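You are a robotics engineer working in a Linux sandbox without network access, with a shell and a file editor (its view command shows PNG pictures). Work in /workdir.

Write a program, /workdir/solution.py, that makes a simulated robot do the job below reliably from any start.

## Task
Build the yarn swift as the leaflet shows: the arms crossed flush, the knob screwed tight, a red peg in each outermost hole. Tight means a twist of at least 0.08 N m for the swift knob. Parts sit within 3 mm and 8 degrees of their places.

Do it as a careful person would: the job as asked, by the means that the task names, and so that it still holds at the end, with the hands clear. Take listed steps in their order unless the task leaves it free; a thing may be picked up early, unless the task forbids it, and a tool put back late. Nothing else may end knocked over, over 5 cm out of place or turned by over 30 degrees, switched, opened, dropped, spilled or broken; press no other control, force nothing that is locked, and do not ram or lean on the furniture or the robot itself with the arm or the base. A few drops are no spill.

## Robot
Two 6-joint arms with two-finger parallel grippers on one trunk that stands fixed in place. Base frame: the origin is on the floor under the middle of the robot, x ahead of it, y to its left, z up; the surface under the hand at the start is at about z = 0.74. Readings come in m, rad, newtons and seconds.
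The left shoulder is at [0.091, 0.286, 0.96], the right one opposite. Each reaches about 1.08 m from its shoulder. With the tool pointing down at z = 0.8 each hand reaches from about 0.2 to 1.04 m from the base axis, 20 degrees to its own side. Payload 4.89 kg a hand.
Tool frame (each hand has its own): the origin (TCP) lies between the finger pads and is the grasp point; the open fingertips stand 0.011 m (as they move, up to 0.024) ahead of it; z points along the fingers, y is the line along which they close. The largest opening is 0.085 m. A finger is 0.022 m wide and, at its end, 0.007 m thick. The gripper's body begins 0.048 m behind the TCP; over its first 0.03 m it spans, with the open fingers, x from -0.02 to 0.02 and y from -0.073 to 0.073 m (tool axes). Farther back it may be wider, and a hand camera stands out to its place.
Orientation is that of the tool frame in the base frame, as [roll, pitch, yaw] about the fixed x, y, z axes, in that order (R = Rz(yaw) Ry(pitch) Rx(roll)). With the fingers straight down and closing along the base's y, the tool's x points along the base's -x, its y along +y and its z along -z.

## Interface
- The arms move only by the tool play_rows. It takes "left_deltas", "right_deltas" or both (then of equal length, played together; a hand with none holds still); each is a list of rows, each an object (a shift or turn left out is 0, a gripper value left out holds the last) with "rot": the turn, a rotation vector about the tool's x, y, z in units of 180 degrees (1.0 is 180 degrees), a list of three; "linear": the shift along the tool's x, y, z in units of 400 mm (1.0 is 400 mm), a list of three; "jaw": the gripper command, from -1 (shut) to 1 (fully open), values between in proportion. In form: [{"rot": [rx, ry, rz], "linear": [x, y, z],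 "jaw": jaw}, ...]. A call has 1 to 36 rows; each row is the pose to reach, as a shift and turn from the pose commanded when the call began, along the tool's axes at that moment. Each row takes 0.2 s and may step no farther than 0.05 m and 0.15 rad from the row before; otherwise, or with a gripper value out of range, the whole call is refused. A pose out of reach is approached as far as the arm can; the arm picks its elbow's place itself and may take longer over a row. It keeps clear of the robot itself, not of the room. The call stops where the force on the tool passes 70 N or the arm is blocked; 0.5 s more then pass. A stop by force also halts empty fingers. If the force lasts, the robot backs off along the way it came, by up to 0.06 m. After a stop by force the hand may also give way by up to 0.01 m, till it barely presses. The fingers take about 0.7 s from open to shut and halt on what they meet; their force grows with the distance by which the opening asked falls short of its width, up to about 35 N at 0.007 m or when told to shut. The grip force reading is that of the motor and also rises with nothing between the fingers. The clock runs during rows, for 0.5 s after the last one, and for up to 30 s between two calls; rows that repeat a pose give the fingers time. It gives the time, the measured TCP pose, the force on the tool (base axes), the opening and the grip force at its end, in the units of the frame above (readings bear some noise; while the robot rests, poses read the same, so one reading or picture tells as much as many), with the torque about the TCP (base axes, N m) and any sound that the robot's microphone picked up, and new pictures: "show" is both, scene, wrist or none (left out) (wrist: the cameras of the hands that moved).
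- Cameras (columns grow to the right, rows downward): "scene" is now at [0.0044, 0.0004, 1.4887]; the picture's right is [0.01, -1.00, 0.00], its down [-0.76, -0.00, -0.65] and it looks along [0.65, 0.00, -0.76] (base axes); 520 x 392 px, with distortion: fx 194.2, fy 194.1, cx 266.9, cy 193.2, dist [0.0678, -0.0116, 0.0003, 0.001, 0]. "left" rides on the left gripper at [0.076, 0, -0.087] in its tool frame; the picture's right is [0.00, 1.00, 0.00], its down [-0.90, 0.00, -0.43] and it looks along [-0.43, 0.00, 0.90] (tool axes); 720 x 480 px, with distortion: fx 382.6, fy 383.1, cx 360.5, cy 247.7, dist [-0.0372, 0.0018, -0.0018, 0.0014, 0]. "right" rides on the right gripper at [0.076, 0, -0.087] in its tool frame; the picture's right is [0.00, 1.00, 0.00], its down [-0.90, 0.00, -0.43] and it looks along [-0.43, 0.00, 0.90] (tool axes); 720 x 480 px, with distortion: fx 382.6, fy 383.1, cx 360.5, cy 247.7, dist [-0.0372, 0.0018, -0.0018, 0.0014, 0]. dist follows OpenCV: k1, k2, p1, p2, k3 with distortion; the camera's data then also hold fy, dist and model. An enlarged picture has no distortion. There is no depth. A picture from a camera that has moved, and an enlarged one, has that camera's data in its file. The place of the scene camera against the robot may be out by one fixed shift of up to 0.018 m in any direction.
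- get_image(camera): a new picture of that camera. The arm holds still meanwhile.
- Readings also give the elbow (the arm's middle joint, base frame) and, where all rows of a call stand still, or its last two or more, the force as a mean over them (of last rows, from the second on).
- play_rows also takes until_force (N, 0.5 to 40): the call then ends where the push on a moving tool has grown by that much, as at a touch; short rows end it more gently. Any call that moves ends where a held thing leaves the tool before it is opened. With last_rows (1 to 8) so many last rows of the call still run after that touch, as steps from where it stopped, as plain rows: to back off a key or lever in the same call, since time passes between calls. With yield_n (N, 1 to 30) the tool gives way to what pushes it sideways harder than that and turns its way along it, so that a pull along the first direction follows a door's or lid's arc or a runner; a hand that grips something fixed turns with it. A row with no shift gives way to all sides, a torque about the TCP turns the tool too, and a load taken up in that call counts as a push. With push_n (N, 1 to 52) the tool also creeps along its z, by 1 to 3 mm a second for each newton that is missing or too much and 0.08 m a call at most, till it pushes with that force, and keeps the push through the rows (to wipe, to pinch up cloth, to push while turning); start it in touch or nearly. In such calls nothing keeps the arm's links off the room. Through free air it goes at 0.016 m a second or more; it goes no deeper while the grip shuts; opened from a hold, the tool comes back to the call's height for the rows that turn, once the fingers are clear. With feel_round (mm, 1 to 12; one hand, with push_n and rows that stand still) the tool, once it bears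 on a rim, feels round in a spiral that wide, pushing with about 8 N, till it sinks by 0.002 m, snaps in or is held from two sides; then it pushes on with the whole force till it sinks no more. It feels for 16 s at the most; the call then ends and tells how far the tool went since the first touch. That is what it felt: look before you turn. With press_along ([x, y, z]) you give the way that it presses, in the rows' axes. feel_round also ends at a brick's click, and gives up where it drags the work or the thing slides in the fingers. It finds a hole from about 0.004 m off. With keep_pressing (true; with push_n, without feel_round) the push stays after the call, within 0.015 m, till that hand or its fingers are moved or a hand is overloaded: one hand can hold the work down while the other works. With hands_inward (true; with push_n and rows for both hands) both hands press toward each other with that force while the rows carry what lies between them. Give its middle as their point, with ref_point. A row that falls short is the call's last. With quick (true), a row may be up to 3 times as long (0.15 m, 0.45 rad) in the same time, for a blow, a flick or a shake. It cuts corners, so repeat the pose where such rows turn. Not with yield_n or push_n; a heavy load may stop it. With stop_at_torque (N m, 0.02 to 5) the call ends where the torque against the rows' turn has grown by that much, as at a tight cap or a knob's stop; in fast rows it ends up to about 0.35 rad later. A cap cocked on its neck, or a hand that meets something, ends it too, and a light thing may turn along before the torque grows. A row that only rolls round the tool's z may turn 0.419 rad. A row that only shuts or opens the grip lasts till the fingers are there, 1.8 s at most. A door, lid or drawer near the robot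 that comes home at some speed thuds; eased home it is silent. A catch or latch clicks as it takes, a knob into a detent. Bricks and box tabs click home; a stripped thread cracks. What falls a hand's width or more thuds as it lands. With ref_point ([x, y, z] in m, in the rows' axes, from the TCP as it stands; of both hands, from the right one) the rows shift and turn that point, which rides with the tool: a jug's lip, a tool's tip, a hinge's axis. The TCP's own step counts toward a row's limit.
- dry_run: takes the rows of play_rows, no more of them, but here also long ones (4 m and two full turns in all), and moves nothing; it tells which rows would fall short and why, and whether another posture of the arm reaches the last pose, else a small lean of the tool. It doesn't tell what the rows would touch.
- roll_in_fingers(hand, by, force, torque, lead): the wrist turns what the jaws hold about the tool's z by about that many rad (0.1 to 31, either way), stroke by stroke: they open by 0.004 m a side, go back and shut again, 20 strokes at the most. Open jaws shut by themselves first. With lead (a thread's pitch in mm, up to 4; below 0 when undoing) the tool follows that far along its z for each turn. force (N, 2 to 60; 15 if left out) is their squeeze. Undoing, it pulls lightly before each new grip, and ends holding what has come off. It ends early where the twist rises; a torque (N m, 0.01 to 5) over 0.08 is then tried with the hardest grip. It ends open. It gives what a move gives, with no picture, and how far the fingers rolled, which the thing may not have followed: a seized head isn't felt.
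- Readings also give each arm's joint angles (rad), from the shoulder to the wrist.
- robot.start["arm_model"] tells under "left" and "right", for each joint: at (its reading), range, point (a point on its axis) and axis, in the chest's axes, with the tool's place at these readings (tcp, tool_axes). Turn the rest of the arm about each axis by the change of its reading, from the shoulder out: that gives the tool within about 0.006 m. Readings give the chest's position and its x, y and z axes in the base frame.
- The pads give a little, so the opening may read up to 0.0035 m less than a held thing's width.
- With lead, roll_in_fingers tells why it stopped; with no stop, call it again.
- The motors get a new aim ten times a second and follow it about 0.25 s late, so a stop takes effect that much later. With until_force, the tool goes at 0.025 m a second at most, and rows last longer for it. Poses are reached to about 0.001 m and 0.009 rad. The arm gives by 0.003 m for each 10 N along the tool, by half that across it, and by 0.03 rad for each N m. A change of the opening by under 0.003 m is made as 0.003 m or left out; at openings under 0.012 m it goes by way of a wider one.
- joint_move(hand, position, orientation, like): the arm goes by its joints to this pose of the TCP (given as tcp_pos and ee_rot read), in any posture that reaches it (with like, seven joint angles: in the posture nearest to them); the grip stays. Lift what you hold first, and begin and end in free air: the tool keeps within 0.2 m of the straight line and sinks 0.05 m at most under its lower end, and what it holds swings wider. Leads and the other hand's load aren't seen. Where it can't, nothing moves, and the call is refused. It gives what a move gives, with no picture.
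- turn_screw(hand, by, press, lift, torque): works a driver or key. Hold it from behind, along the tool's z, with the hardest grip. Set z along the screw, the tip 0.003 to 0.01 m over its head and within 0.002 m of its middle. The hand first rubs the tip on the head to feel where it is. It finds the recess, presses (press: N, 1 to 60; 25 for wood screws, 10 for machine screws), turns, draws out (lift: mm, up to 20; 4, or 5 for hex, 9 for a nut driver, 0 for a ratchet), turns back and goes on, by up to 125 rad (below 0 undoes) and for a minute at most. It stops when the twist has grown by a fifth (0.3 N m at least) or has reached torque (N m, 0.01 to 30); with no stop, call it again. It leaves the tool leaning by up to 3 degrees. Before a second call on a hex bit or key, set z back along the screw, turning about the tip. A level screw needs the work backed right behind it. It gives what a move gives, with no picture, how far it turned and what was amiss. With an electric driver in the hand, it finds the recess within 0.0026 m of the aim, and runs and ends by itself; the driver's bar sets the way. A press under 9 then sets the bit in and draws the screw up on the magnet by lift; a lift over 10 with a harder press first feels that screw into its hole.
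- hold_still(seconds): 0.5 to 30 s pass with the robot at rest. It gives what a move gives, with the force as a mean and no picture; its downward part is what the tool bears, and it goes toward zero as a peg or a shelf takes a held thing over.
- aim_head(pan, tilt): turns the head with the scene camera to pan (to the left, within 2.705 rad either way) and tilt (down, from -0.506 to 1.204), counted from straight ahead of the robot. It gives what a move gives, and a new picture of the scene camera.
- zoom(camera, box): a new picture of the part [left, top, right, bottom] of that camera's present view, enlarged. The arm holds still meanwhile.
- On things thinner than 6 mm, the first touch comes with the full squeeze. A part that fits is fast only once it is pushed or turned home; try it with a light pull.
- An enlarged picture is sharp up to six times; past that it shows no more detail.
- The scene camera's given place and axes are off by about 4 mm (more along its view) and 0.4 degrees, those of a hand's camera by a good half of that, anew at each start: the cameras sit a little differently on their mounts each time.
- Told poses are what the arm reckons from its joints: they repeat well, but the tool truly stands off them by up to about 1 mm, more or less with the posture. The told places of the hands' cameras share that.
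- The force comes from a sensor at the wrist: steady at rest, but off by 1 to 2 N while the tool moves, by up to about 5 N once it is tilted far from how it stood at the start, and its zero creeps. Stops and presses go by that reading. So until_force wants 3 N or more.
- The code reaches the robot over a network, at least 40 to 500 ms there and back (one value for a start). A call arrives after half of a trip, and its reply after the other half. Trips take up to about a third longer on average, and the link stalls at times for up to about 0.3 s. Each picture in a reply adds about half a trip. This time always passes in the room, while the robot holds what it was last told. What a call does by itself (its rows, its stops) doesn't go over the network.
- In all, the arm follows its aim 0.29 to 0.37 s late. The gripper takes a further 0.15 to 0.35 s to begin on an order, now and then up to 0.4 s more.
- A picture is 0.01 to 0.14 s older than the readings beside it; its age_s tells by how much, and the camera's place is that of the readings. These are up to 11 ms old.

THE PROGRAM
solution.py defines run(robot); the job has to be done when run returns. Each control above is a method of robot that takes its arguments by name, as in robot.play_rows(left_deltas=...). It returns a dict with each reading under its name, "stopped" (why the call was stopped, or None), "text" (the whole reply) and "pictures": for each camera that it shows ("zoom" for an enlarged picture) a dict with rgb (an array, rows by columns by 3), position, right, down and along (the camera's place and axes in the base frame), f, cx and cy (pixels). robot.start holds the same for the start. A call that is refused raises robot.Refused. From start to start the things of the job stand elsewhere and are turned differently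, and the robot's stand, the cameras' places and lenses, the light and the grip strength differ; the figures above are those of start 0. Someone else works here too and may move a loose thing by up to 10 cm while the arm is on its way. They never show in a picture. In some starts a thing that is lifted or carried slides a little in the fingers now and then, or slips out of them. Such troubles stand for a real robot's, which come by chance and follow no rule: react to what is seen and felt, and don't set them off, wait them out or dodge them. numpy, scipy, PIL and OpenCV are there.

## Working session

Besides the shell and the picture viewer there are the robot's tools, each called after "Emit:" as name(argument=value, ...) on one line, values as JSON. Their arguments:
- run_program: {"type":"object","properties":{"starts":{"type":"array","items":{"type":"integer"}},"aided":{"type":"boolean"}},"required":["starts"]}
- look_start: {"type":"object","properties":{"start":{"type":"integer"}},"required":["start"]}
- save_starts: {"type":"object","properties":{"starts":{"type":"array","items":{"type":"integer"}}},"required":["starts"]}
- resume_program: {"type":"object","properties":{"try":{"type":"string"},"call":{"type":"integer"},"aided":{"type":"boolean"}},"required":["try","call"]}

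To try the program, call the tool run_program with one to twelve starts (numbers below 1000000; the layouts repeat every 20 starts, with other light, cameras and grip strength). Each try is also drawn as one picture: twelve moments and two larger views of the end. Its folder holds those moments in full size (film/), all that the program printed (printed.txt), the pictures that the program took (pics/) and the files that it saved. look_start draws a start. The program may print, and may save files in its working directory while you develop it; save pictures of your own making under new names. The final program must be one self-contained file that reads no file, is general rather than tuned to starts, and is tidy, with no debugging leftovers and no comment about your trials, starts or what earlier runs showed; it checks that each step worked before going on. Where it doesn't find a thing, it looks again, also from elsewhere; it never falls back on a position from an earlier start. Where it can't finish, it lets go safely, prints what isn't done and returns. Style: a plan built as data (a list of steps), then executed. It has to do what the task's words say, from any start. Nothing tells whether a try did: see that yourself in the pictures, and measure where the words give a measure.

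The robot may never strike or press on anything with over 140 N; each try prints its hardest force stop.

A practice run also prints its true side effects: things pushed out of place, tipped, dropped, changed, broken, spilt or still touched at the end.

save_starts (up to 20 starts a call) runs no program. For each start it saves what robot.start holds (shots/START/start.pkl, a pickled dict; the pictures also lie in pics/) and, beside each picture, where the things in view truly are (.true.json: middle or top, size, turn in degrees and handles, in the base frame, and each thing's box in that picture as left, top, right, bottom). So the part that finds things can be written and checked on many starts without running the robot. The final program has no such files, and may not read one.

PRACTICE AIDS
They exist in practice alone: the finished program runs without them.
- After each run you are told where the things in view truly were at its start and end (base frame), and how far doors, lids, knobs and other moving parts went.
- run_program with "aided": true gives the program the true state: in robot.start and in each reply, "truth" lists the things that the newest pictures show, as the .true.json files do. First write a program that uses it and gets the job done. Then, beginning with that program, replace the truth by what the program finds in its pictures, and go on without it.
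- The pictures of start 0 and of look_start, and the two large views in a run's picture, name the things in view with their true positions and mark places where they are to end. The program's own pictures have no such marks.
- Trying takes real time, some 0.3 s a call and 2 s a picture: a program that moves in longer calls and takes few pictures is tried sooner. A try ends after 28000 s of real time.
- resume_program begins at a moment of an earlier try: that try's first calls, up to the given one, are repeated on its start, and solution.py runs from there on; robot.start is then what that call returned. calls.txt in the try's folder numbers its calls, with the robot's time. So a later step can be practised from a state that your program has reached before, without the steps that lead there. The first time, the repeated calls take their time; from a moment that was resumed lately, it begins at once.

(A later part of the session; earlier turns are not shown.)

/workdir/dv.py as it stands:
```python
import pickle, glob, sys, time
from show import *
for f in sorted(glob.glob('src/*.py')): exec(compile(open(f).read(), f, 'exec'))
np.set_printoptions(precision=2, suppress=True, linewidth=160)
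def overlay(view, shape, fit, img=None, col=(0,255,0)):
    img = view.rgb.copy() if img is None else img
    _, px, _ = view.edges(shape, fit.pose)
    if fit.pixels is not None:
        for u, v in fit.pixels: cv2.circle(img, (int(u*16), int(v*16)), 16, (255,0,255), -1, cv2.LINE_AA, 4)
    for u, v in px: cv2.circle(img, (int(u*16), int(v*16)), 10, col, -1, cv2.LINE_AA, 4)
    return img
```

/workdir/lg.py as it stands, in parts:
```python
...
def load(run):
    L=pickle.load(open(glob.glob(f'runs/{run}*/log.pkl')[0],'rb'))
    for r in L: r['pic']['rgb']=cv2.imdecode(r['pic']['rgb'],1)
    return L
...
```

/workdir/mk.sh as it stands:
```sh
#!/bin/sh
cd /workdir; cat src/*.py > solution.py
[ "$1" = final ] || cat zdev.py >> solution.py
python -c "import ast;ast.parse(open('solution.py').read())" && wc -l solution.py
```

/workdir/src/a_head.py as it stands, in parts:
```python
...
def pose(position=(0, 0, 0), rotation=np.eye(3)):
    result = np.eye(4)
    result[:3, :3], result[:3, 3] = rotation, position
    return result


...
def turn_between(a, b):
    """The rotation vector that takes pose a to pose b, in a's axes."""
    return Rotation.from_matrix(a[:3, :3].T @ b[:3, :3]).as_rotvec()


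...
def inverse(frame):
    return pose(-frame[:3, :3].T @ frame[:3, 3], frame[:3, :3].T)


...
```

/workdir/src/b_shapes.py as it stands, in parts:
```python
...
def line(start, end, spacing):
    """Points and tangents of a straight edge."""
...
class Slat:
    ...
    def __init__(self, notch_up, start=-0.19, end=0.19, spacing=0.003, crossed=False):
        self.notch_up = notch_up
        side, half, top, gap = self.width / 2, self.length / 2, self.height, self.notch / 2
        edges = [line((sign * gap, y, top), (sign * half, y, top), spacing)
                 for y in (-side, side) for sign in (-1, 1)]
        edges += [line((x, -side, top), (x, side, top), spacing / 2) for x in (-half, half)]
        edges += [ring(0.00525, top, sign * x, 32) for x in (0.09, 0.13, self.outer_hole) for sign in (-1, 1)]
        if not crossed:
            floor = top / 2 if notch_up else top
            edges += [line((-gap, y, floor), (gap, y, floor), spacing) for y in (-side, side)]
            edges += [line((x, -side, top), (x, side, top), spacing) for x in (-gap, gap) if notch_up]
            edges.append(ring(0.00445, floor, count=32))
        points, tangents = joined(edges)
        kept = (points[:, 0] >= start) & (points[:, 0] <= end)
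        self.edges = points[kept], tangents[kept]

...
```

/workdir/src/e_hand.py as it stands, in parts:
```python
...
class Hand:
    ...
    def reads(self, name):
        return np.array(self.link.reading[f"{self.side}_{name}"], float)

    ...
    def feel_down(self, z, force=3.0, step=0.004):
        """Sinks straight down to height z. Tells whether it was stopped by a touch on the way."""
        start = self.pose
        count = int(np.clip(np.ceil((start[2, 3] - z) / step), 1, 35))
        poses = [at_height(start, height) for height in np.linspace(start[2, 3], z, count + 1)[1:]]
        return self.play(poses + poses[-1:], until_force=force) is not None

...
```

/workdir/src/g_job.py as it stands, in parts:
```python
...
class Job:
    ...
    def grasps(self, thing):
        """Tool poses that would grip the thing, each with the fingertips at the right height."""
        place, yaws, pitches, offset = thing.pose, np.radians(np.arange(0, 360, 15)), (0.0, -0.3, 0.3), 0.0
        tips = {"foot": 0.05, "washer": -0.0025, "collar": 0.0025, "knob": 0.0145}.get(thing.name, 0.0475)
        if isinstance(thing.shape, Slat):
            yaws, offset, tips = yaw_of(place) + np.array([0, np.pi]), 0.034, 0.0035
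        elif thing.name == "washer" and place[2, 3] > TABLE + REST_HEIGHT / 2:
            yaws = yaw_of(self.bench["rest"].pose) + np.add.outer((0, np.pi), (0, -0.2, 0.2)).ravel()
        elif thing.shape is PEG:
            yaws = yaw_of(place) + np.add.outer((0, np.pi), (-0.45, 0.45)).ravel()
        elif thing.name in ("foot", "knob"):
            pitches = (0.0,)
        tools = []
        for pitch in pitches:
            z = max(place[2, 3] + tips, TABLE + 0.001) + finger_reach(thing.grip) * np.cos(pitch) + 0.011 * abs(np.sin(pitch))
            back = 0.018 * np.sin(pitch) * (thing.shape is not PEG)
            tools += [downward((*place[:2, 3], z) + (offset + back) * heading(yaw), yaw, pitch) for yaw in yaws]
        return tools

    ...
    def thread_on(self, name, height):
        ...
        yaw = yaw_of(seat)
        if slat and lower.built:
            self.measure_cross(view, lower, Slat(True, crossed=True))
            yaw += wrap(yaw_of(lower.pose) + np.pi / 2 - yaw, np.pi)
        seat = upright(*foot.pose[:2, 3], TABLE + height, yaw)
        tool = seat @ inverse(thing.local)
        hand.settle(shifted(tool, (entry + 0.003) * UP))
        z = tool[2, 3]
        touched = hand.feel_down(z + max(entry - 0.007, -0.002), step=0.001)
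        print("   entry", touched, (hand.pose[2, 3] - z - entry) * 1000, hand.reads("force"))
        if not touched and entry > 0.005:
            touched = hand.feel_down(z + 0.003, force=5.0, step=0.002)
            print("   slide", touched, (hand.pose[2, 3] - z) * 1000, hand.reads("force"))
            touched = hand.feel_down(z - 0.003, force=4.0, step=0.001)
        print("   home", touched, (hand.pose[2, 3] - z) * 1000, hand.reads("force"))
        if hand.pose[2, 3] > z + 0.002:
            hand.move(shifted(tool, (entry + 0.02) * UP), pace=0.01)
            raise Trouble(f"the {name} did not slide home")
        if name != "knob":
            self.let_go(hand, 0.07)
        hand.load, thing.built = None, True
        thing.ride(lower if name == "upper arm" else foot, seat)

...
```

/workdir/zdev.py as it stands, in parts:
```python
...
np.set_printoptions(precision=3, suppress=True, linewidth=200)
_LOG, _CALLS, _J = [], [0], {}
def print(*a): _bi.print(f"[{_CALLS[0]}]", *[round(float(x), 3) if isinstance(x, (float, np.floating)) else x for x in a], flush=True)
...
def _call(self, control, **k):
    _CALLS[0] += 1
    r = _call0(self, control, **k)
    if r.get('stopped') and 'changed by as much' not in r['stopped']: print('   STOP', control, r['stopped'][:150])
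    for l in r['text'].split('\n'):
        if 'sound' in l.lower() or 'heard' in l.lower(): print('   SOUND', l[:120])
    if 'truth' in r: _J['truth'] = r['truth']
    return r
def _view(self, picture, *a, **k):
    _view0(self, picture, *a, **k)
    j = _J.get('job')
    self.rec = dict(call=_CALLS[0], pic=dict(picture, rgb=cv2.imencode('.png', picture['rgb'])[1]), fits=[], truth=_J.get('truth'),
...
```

Emit:
run_program(starts=[21], aided=true)

```text
start 21: the program ran to its end; ended at 167 s after 78 calls; force stops 0; side effects: sw washer is still touched; picture: runs/013_start21/film.png
truly, at the start (base frame, m): swift foot middle [0.645, 0.051, 0.797], turned -121.0 degrees; white glide washer middle [0.608, -0.11, 0.755], turned -89.0 degrees; swift arm middle [0.462, 0.326, 0.748], turned -98.0 degrees; swift arm middle [0.473, -0.261, 0.748], turned -97.0 degrees; red swift peg middle [0.608, 0.384, 0.799], turned -80.0 degrees; red swift peg middle [0.617, 0.335, 0.799], turned -80.0 degrees; red swift peg middle [0.626, 0.286, 0.799], turned -80.0 degrees; red swift peg middle [0.635, 0.236, 0.799], turned -80.0 degrees; brass collar middle [0.328, -0.138, 0.746], turned -145.0 degrees; swift knob middle [0.596, -0.323, 0.757], turned 72.0 degrees; washer rest middle [0.608, -0.11, 0.746], turned -89.0 degrees; swift leaflet middle [0.863, 0.012, 0.873], turned -90.0 degrees; peg block middle [0.621, 0.31, 0.752], turned -80.0 degrees
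truly, at the end (base frame, m): swift foot middle [0.58, 0.054, 0.797], turned -121.0 degrees; white glide washer middle [0.58, 0.054, 0.877], turned -89.0 degrees; swift arm middle [0.462, 0.326, 0.748], turned -98.0 degrees; swift arm middle [0.473, -0.261, 0.748], turned -97.0 degrees; red swift peg middle [0.608, 0.384, 0.799], turned -80.0 degrees; red swift peg middle [0.617, 0.335, 0.799], turned -80.0 degrees; red swift peg middle [0.626, 0.286, 0.799], turned -80.0 degrees; red swift peg middle [0.635, 0.236, 0.799], turned -80.0 degrees; brass collar middle [0.328, -0.138, 0.746], turned -145.0 degrees; swift knob middle [0.596, -0.323, 0.757], turned 72.0 degrees; washer rest middle [0.608, -0.11, 0.746], turned -89.0 degrees; swift leaflet middle [0.863, 0.012, 0.873], turned -90.0 degrees; peg block middle [0.621, 0.31, 0.752], turned -80.0 degrees
[9] done: find the parts
[20] done: calibrate the left camera
[32] done: calibrate the right camera
[32]    site [0.645 0.051] [0.58  0.055] 135.0 0.534 101.876
[47] done: stand the foot where the arms have room
[62]    in hand washer 0.89 [-0.189 -0.308 -0.146]
[66]    entry False -6.192 [-0.2 -0.1 -0.2]
[67]    slide False 2.908 [-0.1 -0.5  0.3]
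[68]    home True 2.708 [-0.4 -0.2  0.5]
[69] put the washer on the spindle: the washer did not slide home
[71]    in hand washer 0.89 [ 0.085 -0.004  0.168]
[75]    entry False -6.659 [-0.2 -0.3 -0.3]
[76]    slide False 2.641 [0.  0.  0.1]
[77]    home True 2.641 [-0.4  0.3  0.8]
[78] put the washer on the spindle: the washer did not slide home
[78] not done: put the washer on the spindle; put on the arm with its notch up; cross it with the arm with its notch down; put on the collar; set the knob on the thread; screw the knob tight; set the first peg; set the second peg; set the third peg; set the fourth peg; take the hands clear
[78] mounts [ 0.402 -2.844  0.949  2.465  2.119 -2.547] [ 0.619 -1.268  9.999 -0.838  3.578 -2.298] t 167.2 cpu 13.055
```

```bash
cd /workdir && sed -i 's/"washer": -0.0025/"washer": -0.0008/; s/if hand.pose\[2, 3\] > z + 0.002:/if hand.pose[2, 3] > z + 0.0025:/' src/g_job.py && ./mk.sh && python lg.py 013
```

```text
1290 solution.py
8:SLAT1.00 9:SLAT1.00 11:DISC0.92,DISC0.92,DISC0.92 13:DISC0.99,DISC0.99 14:THREAD0.98,THREAD0.99 16:DISC0.99,DISC0.99 17:THREAD0.90,THREAD1.00 19:DISC0.99,DISC0.99 20:THREAD0.87,THREAD0.89 23:DISC1.00,DISC1.00,DISC1.00 25:DISC0.97,DISC0.97 26:THREAD0.59,THREAD1.00 28:DISC1.00,DISC1.00 29:THREAD0.58,THREAD1.00 31:DISC1.00,DISC1.00 32:THREAD0.52,THREAD1.00 37:DISC1.00 53:WASHER1.00 62:WASHER0.89,THREAD0.99 71:WASHER0.89,THREAD0.75
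```

Emit:
run_program(starts=[26], aided=true)

```text
start 26: the program ran to its end; ended at 204 s after 100 calls; force stops 0; side effects: sw arm low is still touched; picture: runs/014_start26/film.png
truly, at the start (base frame, m): 
truly, at the end (base frame, m): 
[9] done: find the parts
[20] done: calibrate the left camera
[32] done: calibrate the right camera
[32]    site [0.655 0.079] [0.565 0.13 ] 7.5 0.609 101.167
[47] done: stand the foot where the arms have room
[62]    in hand washer 0.9 [ 0.145 -0.367 -0.228]
[66]    entry False -6.155 [0.  0.1 0. ]
[67]    slide False 2.945 [-0.1 -0.1  0.1]
[68]    home True 0.745 [ 0.  -0.1  0.5]
[70] done: put the washer on the spindle
[86]    in hand lower arm 0.74 [0.19  0.072 0.331]
[90]    entry True -1.329 [ 0.  -0.5 -2.2]
[90]    home True 38.671 [ 0.  -0.5 -2.2]
[91] put on the arm with its notch up: the lower arm did not slide home
[95]    in hand lower arm 0.82 [-0.076 -0.062  0.178]
[99]    entry True -2.287 [-0.2 -0.9 -1.9]
[99]    home True 37.713 [-0.2 -0.9 -1.9]
[100] put on the arm with its notch up: the lower arm did not slide home
[100] not done: put on the arm with its notch up; cross it with the arm with its notch down; put on the collar; set the knob on the thread; screw the knob tight; set the first peg; set the second peg; set the third peg; set the fourth peg; take the hands clear
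[100] mounts [-0.453 -0.447  2.643  0.341  2.516 -2.96 ] [ 0.334 -2.897  1.175 -3.89   3.907 -0.803] t 204.0 cpu 19.741
```

```bash
cd /workdir && python lg.py 014 -c 62,71,72,73,74,75,76,77,78,86,95
```

```text
(no output)
```

View /workdir/pics/a.png

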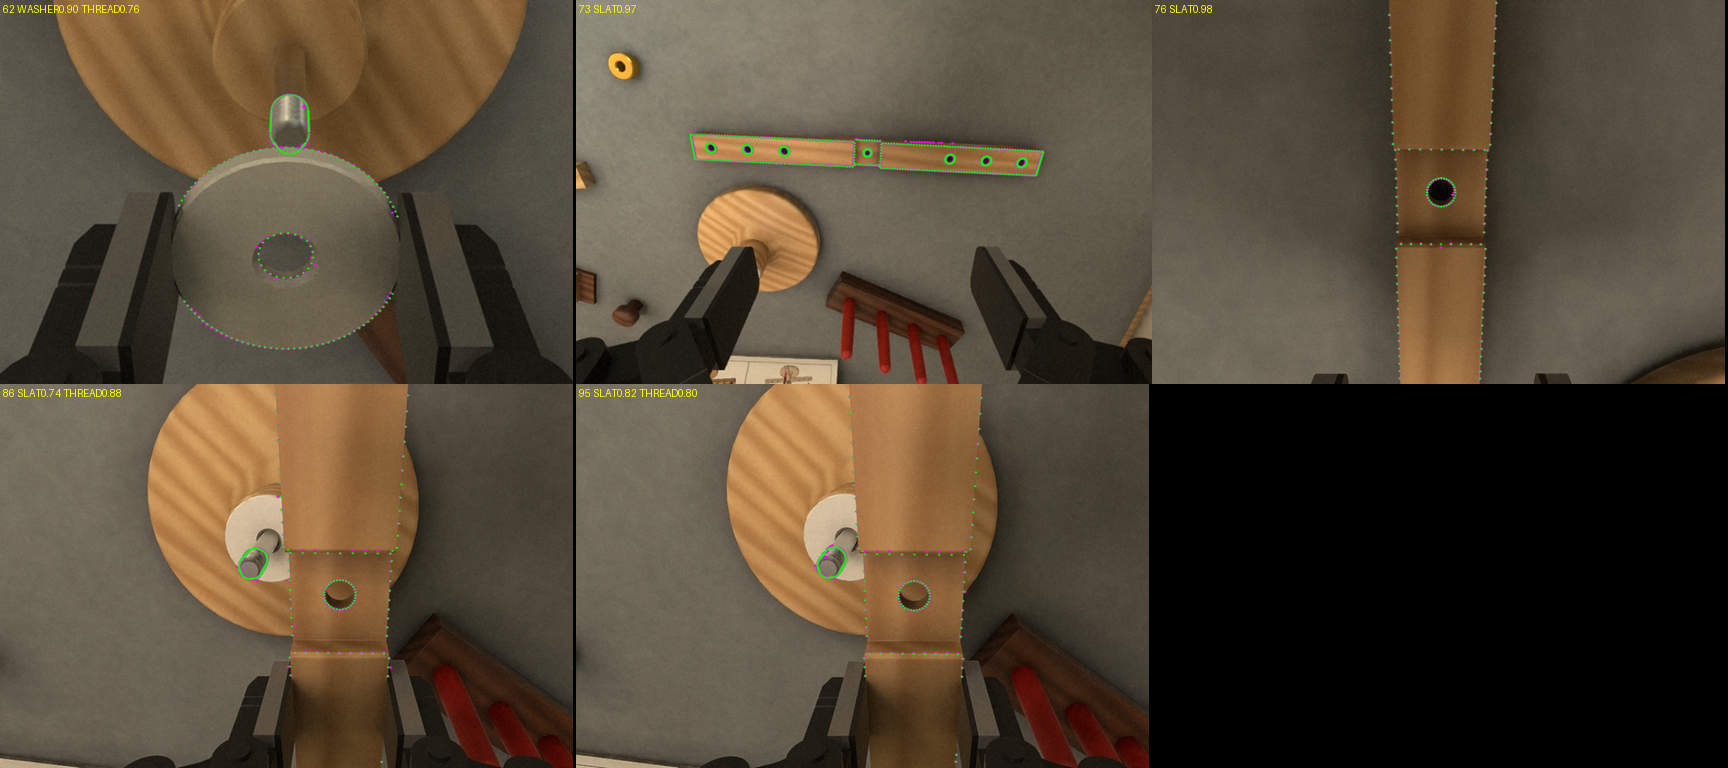

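```bash
cd /workdir && cat > t8.py <<'E'
from lg import *
np.set_printoptions(precision=2)
L=load(sys.argv[1])
for r in L:
    for f in r['fits']:
        if r['call']<int(sys.argv[2]): continue
        s=f"{r['call']} {f['name']} {f['support']:.2f} {f['pose'][:3,3]*1000} rot {Rotation.from_matrix(f['pose'][:3,:3]).as_euler('xyz')*1000}"
        for side,(p,w,m,ld) in r['hands'].items():
            if ld and f['name']!='THREAD': s+=f" local {(inverse(p)@f['pose'])[:3,3]*1000} w {w*1000:.1f}"
        print(s)
E
python t8.py 014 13; sed -n 76,101p runs/014_start26/calls.txt | cut -c1-200
```

```text
13 DISC 1.00 [655.09  79.06 742.86] rot [0. 0. 0.]
13 DISC 1.00 [655.15  78.4  740.32] rot [0. 0. 0.]
14 THREAD 0.99 [654.79  77.84 740.  ] rot [0. 0. 0.]
14 THREAD 1.00 [654.8   78.31 740.  ] rot [0. 0. 0.]
16 DISC 1.00 [654.14  78.36 742.76] rot [0. 0. 0.]
16 DISC 1.00 [654.77  78.24 740.23] rot [0. 0. 0.]
17 THREAD 0.91 [655.22  78.19 740.  ] rot [0. 0. 0.]
17 THREAD 0.98 [654.85  78.29 740.  ] rot [0. 0. 0.]
19 DISC 1.00 [654.58  77.61 742.61] rot [0. 0. 0.]
19 DISC 1.00 [654.84  78.17 740.08] rot [0. 0. 0.]
20 THREAD 0.93 [655.04  78.78 740.  ] rot [0. 0. 0.]
20 THREAD 0.97 [654.78  78.41 740.  ] rot [0. 0. 0.]
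23 DISC 1.00 [656.49  77.32 741.17] rot [0. 0. 0.]
23 DISC 1.00 [656.49  77.32 741.17] rot [0. 0. 0.]
23 DISC 1.00 [654.94  78.31 739.41] rot [0. 0. 0.]
25 DISC 1.00 [654.78  76.83 742.01] rot [0. 0. 0.]
25 DISC 1.00 [654.94  78.56 740.15] rot [0. 0. 0.]
26 THREAD 0.92 [655.74  76.21 740.  ] rot [0. 0. 0.]
26 THREAD 1.00 [654.83  78.54 740.  ] rot [0. 0. 0.]
28 DISC 1.00 [656.37  77.68 741.96] rot [0. 0. 0.]
28 DISC 1.00 [654.74  78.33 740.12] rot [0. 0. 0.]
29 THREAD 0.92 [657.24  78.72 740.  ] rot [0. 0. 0.]
29 THREAD 1.00 [654.74  78.49 740.  ] rot [0. 0. 0.]
31 DISC 1.00 [655.77  79.95 741.91] rot [0. 0. 0.]
31 DISC 1.00 [654.72  78.53 740.09] rot [0. 0. 0.]
32 THREAD 0.91 [655.18  81.17 740.  ] rot [0. 0. 0.]
32 THREAD 1.00 [654.76  78.64 740.  ] rot [0. 0. 0.]
37 DISC 1.00 [654.9   78.42 740.08] rot [0. 0. 0.]
53 WASHER 0.99 [ 647.64 -161.93  752.92] rot [0. 0. 0.]
62 WASHER 0.90 [565.13 129.64 889.75] rot [ -0.29  -5.99 698.2 ] local [-0.2  -0.37 21.36] w 37.1
62 THREAD 0.76 [564.85 130.05 740.  ] rot [0. 0. 0.]
73 SLAT 0.97 [450.08 265.36 740.  ] rot [   0.      0.   1529.61]
76 SLAT 0.98 [449.83 265.77 739.74] rot [   0.      0.   1529.39]
86 SLAT 0.74 [560.19 160.1  870.41] rot [   -1.93     1.83 -3013.95] local [33.99  0.07 27.19] w 28.0
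86 THREAD 0.88 [565.25 129.54 740.  ] rot [0. 0. 0.]
95 SLAT 0.82 [561.27 159.05 869.86] rot [    7.04     4.44 -3011.49] local [33.91  0.01 27.37] w 28.0
95 THREAD 0.80 [565.33 129.62 740.  ] rot [0. 0. 0.]
76 162.0 s zoom
77 163.4 s play_rows
78 164.7 s play_rows
79 165.9 s play_rows
80 170.1 s play_rows
81 172.1 s play_rows
82 173.8 s play_rows
83 176.2 s play_rows
84 181.2 s play_rows
85 182.7 s play_rows
86 182.9 s zoom
87 184.8 s play_rows
88 186.0 s play_rows
89 187.2 s play_rows
90 189.4 s play_rows
91 191.1 s play_rows
92 192.5 s play_rows
93 193.9 s play_rows
94 195.3 s play_rows
95 195.6 s zoom
96 197.4 s play_rows
97 198.7 s play_rows
98 199.9 s play_rows
99 202.4 s play_rows
100 204.0 s play_rows
```

```bash
cd /workdir && python - <<'E'
p='/workdir/zdev.py'
s=open(p).read()
s=s.replace("    if 'truth' in r: _J['truth'] = r['truth']\n","""    if 'truth' in r: _J['truth'] = r['truth']
    side = k.get('hand') or ('left' if 'left_deltas' in k else 'right' if 'right_deltas' in k else None)
    if side: _TR.write(f"{_CALLS[0]} {r['t']} {control[:4]} {side[0]} {r[side + '_tcp_pos']} {r[side + '_ee_rot']} F{r[side + '_force']} T{r[side + '_wrist_torque']} w{r[side + '_width']} g{r[side + '_grip_force']} {[(a, b) for a, b in k.items() if 'deltas' not in a and a != 'hand']} {(r['stopped'] or '')[:70]}\\n"); _TR.flush()
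""").replace("_LOG, _CALLS, _J = [], [0], {}","_LOG, _CALLS, _J, _TR = [], [0], {}, open('trace.txt', 'w')")
open(p,'w').write(s)
p='/workdir/src/g_job.py'
s=open(p).read()
a=s.index("        touched = hand.feel_down(z + max(entry - 0.007"); b=s.index("        if hand.pose[2, 3] > z + 0.0025:")
s=s[:a]+'''        print("   aim", (hand.pose[:3, 3] - tool[:3, 3]) * 1000, turn_between(tool, hand.pose) * 1000, hand.reads("force"))
        stages = [(entry - 0.007, 0.001), (0.003, 0.002)] if entry > 0.01 else []
        for level, step in stages + [(-0.003, 0.001)]:
            for force in (4.0, 8.0):
                touched = hand.feel_down(z + level, force, step)
                print("   down", level, touched, (hand.pose[:3, 3] - tool[:3, 3]) * 1000, hand.reads("force"))
                if not touched or hand.pose[2, 3] < z + 0.0015:
                    break
            else:
                break
'''+s[b:]
open(p,'w').write(s)
p='/workdir/src/b_shapes.py'
s=open(p).read()
s=s.replace("line((x, -side, top), (x, side, top), spacing) for x in (-gap, gap) if notch_up]","line((x, -side, top), (x, side, top), spacing) for x in (-gap - 0.0006, gap + 0.0006) if notch_up]")
open(p,'w').write(s)
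E
./mk.sh
```

```text
1295 solution.py
```

Emit:
run_program(starts=[26])

```text
start 26: the program ran to its end; ended at 240 s after 109 calls; force stops 0; side effects: none; picture: runs/015_start26/film.png
truly, at the start (base frame, m): 
truly, at the end (base frame, m): swift foot middle [0.564, 0.13, 0.797], turned 61.0 degrees; white glide washer middle [0.565, 0.13, 0.812], turned -72.0 degrees; swift arm middle [0.565, 0.13, 0.822], turned -173.0 degrees; swift arm middle [0.482, -0.199, 0.748], turned -61.0 degrees; red swift peg middle [0.723, 0.375, 0.799], turned -118.0 degrees; red swift peg middle [0.7, 0.331, 0.799], turned -118.0 degrees; red swift peg middle [0.676, 0.287, 0.799], turned -118.0 degrees; red swift peg middle [0.653, 0.243, 0.799], turned -118.0 degrees; brass collar middle [0.359, 0.017, 0.746], turned 92.0 degrees; swift knob middle [0.688, -0.082, 0.757], turned -66.0 degrees; peg block middle [0.688, 0.309, 0.752], turned -118.0 degrees; washer rest middle [0.648, -0.162, 0.746], turned -112.0 degrees; swift leaflet middle [0.886, 0.006, 0.873], turned -92.0 degrees
[9] done: find the parts
[20] done: calibrate the left camera
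[32] done: calibrate the right camera
[32]    site [0.655 0.078] [0.565 0.13 ] 7.5 0.609 101.171
[47] done: stand the foot where the arms have room
[62]    in hand washer 0.92 [ 0.31  -0.41  -0.107]
[65]    aim [ 0.098  0.083 47.075] [-1.881  2.367 -4.064] [0.2 0.4 0.4]
[66]    down 0.037 False [ 0.398 -0.117 36.475] [0.3 0.  0.3]
[67]    down 0.003 False [-0.002  0.283  2.975] [-0.4  0.   0. ]
[68]    down -0.003 True [0.198 0.183 0.575] [0.1 0.2 0.8]
[70] done: put the washer on the spindle
[86]    in hand lower arm 0.78 [0.909 0.15  0.233]
[89]    aim [-0.325  0.364 42.972] [-3.164 -2.936  4.929] [ 0.4 -0.2 -1.4]
[90]    down 0.033 False [-0.225 -0.036 33.072] [ 0.5 -0.6 -0.6]
[91]    down 0.003 False [-0.425 -0.036  2.572] [-0.1 -0.4 -1.1]
[92]    down -0.003 True [-0.025 -0.036 -0.328] [-0.2 -0.3  0.5]
[94] done: put on the arm with its notch up
[108]    STOP play_rows stopped in row 9 (right hand): the held thing left the tool; the commanded pose is now the measured one
[108]    SOUND heard: thud
[108] cross it with the arm with its notch down: the upper arm slipped out of the fingers
[109] cross it with the arm with its notch down: the upper arm slipped out of the fingers
[109] not done: cross it with the arm with its notch down; put on the collar; set the knob on the thread; screw the knob tight; set the first peg; set the second peg; set the third peg; set the fourth peg; take the hands clear
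[109] mounts [-0.782 -0.445  2.652  0.644  3.767 -5.395] [ 0.126 -2.803  1.299 -3.321  4.689 -2.22 ] t 240.3 cpu 20.965
```

```bash
cd /workdir && sed -n '/^94 /,$p' runs/015_start26/trace.txt | cut -c1-220; python t8.py 015 70; ls runs/015_start26 runs/015_start26/film
```

```text
94 202.6 play l [0.5996, 0.1337, 0.9096] [-3.14, -0.003, -3.014] F[0.5, -0.6, -0.7] T[0.11, 0.1, -0.02] w0.0423 g0.1 [] 
95 206.7 play l [0.3611, 0.3304, 1.2204] [3.141, 0.0, -3.138] F[0.4, -0.7, -0.7] T[0.12, 0.08, -0.01] w0.0423 g0.1 [] 
96 209.7 play r [0.4607, -0.2589, 0.9899] [-3.14, 0.0, 3.138] F[0.0, 0.1, -0.3] T[-0.02, 0.0, 0.02] w0.0851 g0.0 [] 
98 215.4 play r [0.4938, -0.2917, 0.8766] [3.141, -0.004, 1.648] F[0.4, 0.4, 0.3] T[-0.05, 0.06, -0.01] w0.042 g0.1 [] 
99 216.8 play r [0.492, -0.2923, 0.8363] [3.141, -0.004, 1.649] F[0.3, 0.4, 0.0] T[-0.05, 0.05, 0.0] w0.042 g0.0 [] 
101 218.5 play r [0.4934, -0.2924, 0.8267] [-3.14, 0.005, 1.649] F[-0.2, 0.3, 0.0] T[-0.04, -0.01, -0.01] w0.042 g0.1 [] 
102 219.7 play r [0.4934, -0.2924, 0.8256] [-3.14, 0.005, 1.649] F[0.5, 0.2, -0.4] T[-0.03, 0.07, 0.01] w0.042 g0.1 [] 
103 220.9 play r [0.4932, -0.2915, 0.8255] [-3.141, -0.003, 1.64] F[0.2, 0.0, -0.3] T[-0.01, 0.03, -0.02] w0.042 g0.1 [] 
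104 225.1 play r [0.4938, -0.2916, 0.767] [-3.141, -0.003, 1.64] F[-0.2, 0.1, 0.1] T[0.0, -0.01, 0.02] w0.042 g0.1 [('until_force', 5.0)] 
105 226.9 play r [0.4938, -0.2916, 0.7671] [-3.141, -0.003, 1.64] F[0.3, -0.1, 0.1] T[-0.01, 0.08, 0.0] w0.028 g28.1 [] 
106 228.5 play r [0.4928, -0.2918, 0.7969] [-3.141, -0.002, 1.64] F[0.3, 0.5, -1.2] T[-0.09, 0.06, -0.03] w0.028 g29.4 [] 
107 231.0 play r [0.4932, -0.2918, 0.9279] [-3.141, -0.002, 1.64] F[0.1, 0.2, -1.8] T[-0.05, -0.01, 0.01] w0.028 g29.2 [] 
108 233.4 play r [0.5001, -0.196, 0.9278] [-3.14, 0.002, 2.318] F[0.8, 0.9, -0.1] T[-0.12, 0.09, 0.0] w0.0 g23.0 [] stopped in row 9 (right hand): the held thing left the tool; the comma
109 240.3 play r [0.5311, 0.1587, 0.9286] [3.14, -0.002, -1.443] F[0.4, -0.3, -0.1] T[0.04, 0.04, -0.01] w0.0 g23.1 [] 
73 SLAT 0.97 [449.64 265.6  740.  ] rot [   0.      0.   1532.29]
76 SLAT 0.98 [449.91 265.55 739.66] rot [   0.     0.  1532.3]
86 SLAT 0.78 [559.45 159.26 869.39] rot [   -1.15     7.95 -3006.62] local [35.23  0.15 26.44] w 28.0
86 THREAD 0.92 [564.95 129.08 740.  ] rot [0. 0. 0.]
97 SLAT 0.94 [ 490.2  -258.28  740.  ] rot [   0.     0.  1646.7]
100 SLAT 1.00 [ 490.55 -258.17  739.52] rot [   0.      0.   1646.95]
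runs/015_start26:
calls.txt
film
film.png
log.pkl
pics
printed.txt
solution.py
trace.txt

runs/015_start26/film:
00_0s.png
01_17s.png
02_32s.png
03_53s.png
04_71s.png
05_92s.png
06_107s.png
07_130s.png
08_156s.png
09_187s.png
10_210s.png
11_240s.png
```

View /workdir/runs/015_start26/film.png

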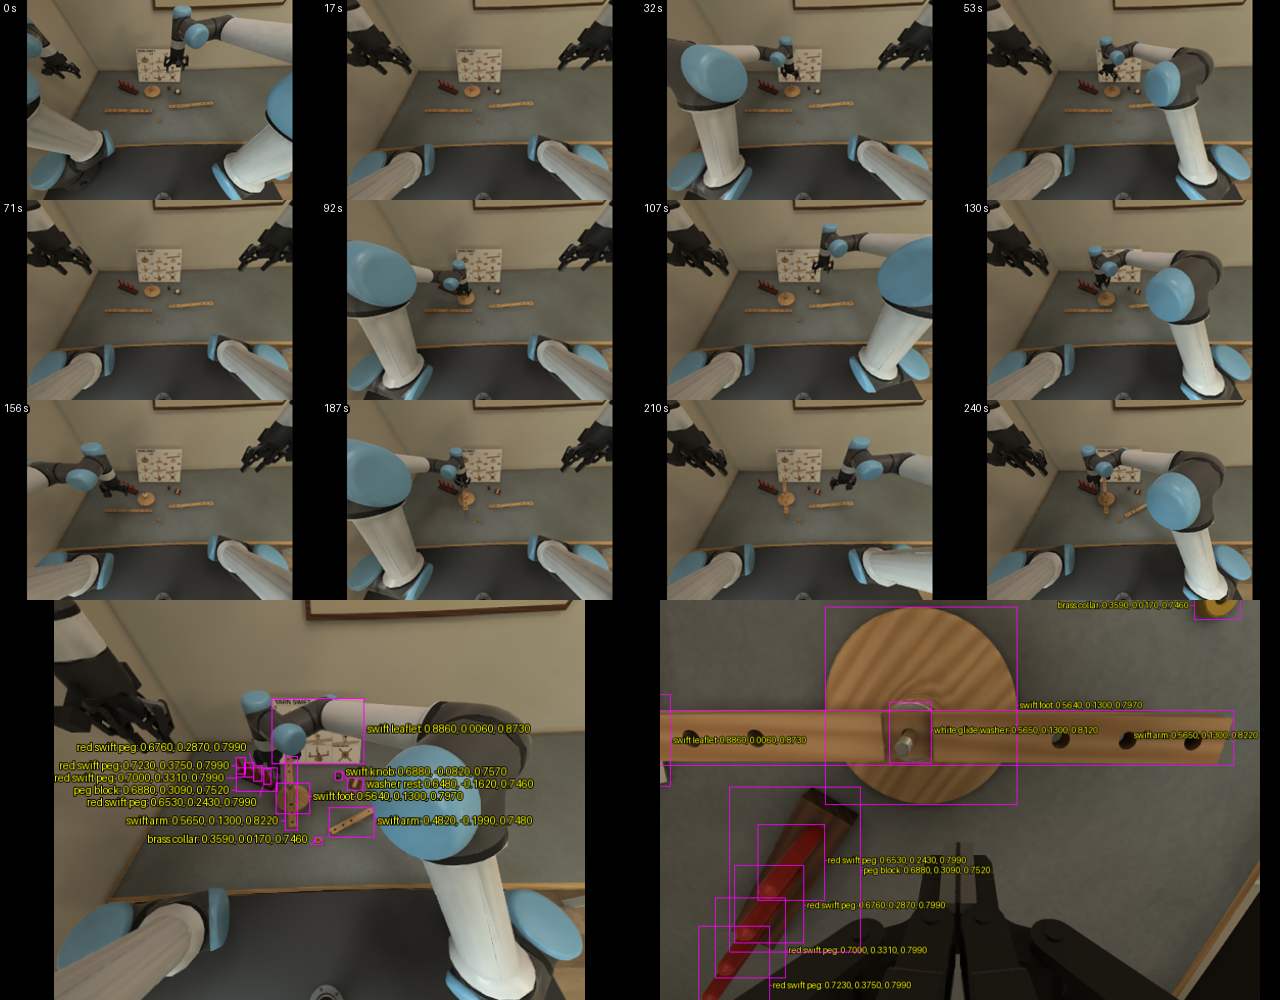

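Emit:
run_program(starts=[25,29], aided=true)

```text
start 25: the program ran to its end; ended at 743 s after 268 calls; force stops 0; side effects: none; picture: runs/016_start25/film.png
truly, at the start (base frame, m): 
truly, at the end (base frame, m): swift foot middle [0.505, -0.021, 0.797], turned 7.0 degrees; white glide washer middle [0.504, -0.021, 0.812], turned -95.0 degrees; swift arm middle [0.505, -0.021, 0.822], turned -38.0 degrees; swift arm middle [0.505, -0.021, 0.822], turned -128.0 degrees; red swift peg middle [0.4, -0.154, 0.866], turned -70.0 degrees; red swift peg middle [0.611, 0.112, 0.865], turned -72.0 degrees; red swift peg middle [0.639, -0.126, 0.865], turned -59.0 degrees; red swift peg middle [0.372, 0.084, 0.865], turned -53.0 degrees; brass collar middle [0.505, -0.021, 0.836], turned 5.0 degrees; swift knob middle [0.505, -0.021, 0.86], turned -168.0 degrees
0.311]
[113]    aim [-0.29  -0.039 43.032] [ 2.565 -1.344 -6.03 ] [-0.2  0.3 -1.1]
[114]    down 0.033 False [-0.09   0.261 32.432] [-0.1  0.  -0.7]
[115]    down 0.003 False [-0.09   0.361  3.832] [-0.2  0.7 -1. ]
[116]    down -0.003 True [ 0.01   0.461 -0.868] [0.1 0.6 0.8]
[118] done: cross it with the arm with its notch down
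[132]    in hand collar 0.92 [ 0.018 -0.137  0.898]
[135]    aim [-0.441  0.432 27.039] [-0.991 -1.513 -2.93 ] [-0.4  0.4 -1.2]
[136]    down 0.017 False [-0.541  0.332 16.639] [ 0.4  0.3 -0.4]
[137]    down 0.003 False [-0.141  0.332  3.439] [-0.3  0.7 -0.4]
[138]    down -0.003 True [-0.341  0.432  0.339] [-0.6  0.7  0.7]
[140] done: put on the collar
[154]    in hand knob 0.97 [-0.1   -0.096 -0.047]
[157]    aim [0.209 0.32  6.874] [-8.442  2.633 -6.939] [-0.6  0.  -0.3]
[158]    down -0.003 True [-0.491 -0.08  -0.326] [-1.6  0.6 -0.2]
[158] done: set the knob on the thread
[159]    roll None 12.008 [-0.001 -0.     0.885] [ 3.124 -0.014 -2.215]
[161]    roll None 12.008 [-0.002 -0.     0.884] [ 3.138 -0.009  1.492]
[163]    roll None 12.008 [-0.001 -0.001  0.883] [-3.131  0.014  2.065]
[165]    STOP roll_in_fingers the twist at the wrist rose to the torque asked for
[165]    roll the twist at the wrist rose to the torque asked for 1.065 [-0.001 -0.001  0.884] [ 3.131 -0.002 -2.463]
[169]    STOP play_rows stopped in row 19 (right hand): the torque grew by the amount asked; the commanded pose is now the measured one
[169]    twist stopped in row 19 (right hand): the torque grew by the amount asked; the commanded pose is now the measured one [ 0.002 -0.005  0.311] [ 0.03 -0.15 -0.13]
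[171] done: screw the knob tight
[186]    in hand peg 1 0.74 [-0.13   0.152 -0.185]
[191]    entry 0.814 False 8.05 [0.6 1.  0.4]
[192]    home False -1.05 [0.8 0.4 0.8]
[194] done: set the first peg
[210]    in hand peg 2 0.71 [-0.177  0.159 -0.127]
[215]    entry 0.815 False 8.046 [0.7 0.5 0.5]
[216]    home False -0.454 [0.7 0.4 0.3]
[218] done: set the second peg
[234]    in hand peg 3 0.7 [ 0.411 -0.367  0.062]
[239]    entry 0.814 False 8.33 [0.6 0.6 0.1]
[240]    home False -0.77 [1.  0.4 0.1]
[242] done: set the third peg
[258]    in hand peg 4 0.82 [ 0.371 -0.268  0.011]
[263]    entry 0.815 False 8.321 [0.7 0.5 0.6]
[264]    home False -1.279 [ 0.7 -0.2  0.2]
[266] done: set the fourth peg
[268] done: take the hands clear
[268] mounts [ 0.907 -1.159 10.491 -1.473 -1.374 -1.408] [-1.892 -0.358  0.785 -3.583 -0.225 -4.475] t 742.4 cpu 25.738

start 29: the program ran to its end; ended at 206 s after 106 calls; force stops 0; side effects: none; picture: runs/016_start29/film.png
truly, at the start (base frame, m): 
truly, at the end (base frame, m): swift foot middle [0.52, 0.025, 0.797], turned -16.0 degrees; white glide washer middle [0.521, 0.025, 0.812], turned -57.0 degrees; swift arm middle [0.52, 0.024, 0.822], turned -180.0 degrees; swift arm middle [0.476, -0.356, 0.754], turned -95.0 degrees; red swift peg middle [0.626, 0.299, 0.799], turned -94.0 degrees; red swift peg middle [0.622, 0.249, 0.799], turned -94.0 degrees; red swift peg middle [0.618, 0.199, 0.799], turned -94.0 degrees; red swift peg middle [0.614, 0.149, 0.799], turned -94.0 degrees; brass collar middle [0.623, -0.157, 0.746], turned 42.0 degrees; swift knob middle [0.698, -0.46, 0.757], turned 44.0 degrees; washer rest middle [0.611, -0.276, 0.746], turned -77.0 degrees
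[9] done: find the parts
[20] done: calibrate the left camera
[32] done: calibrate the right camera
[32]    site [ 0.604 -0.024] [0.52  0.025] 0.0 0.765 101.603
[46] done: stand the foot where the arms have room
[60]    in hand washer 0.88 [ 0.118  0.251 -0.042]
[63]    aim [ 0.276 -0.657 46.479] [ 2.222 -1.858  4.89 ] [ 0.3 -0.2 -0.2]
[64]    down 0.037 False [ 0.176 -0.657 37.379] [ 0.1 -0.6  0.3]
[65]    down 0.003 False [ 0.476 -0.057  2.879] [ 0.2 -0.2  0.5]
[66]    down -0.003 True [0.176 0.343 0.779] [ 0.3 -0.2  0.6]
[68] done: put the washer on the spindle
[84]    in hand lower arm 0.77 [-0.043  1.026  0.129]
[87]    aim [-0.443 -0.704 43.561] [-1.527 -2.5   -5.225] [ 0.5  0.  -1.3]
[88]    down 0.033 False [-0.343 -0.504 32.361] [ 0.5  0.1 -1. ]
[89]    down 0.003 False [-0.743 -0.304  3.261] [ 0.4 -0.2 -1.3]
[90]    down -0.003 True [-0.443 -0.304 -0.539] [ 0.6 -0.2  0.2]
[92] done: put on the arm with its notch up
[105]    STOP play_rows stopped in row 7 (right hand): the held thing left the tool; the commanded pose is now the measured one
[105] cross it with the arm with its notch down: the upper arm slipped out of the fingers
[106] cross it with the arm with its notch down: the upper arm slipped out of the fingers
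[106] not done: cross it with the arm with its notch down; put on the collar; set the knob on the thread; screw the knob tight; set the first peg; set the second peg; set the third peg; set the fourth peg; take the hands clear
[106] mounts [-0.496 -0.745  1.458  3.208  1.749 -1.072] [-1.991 -0.576  2.8   -2.364  1.176 -2.382] t 206.2 cpu 20.328
```

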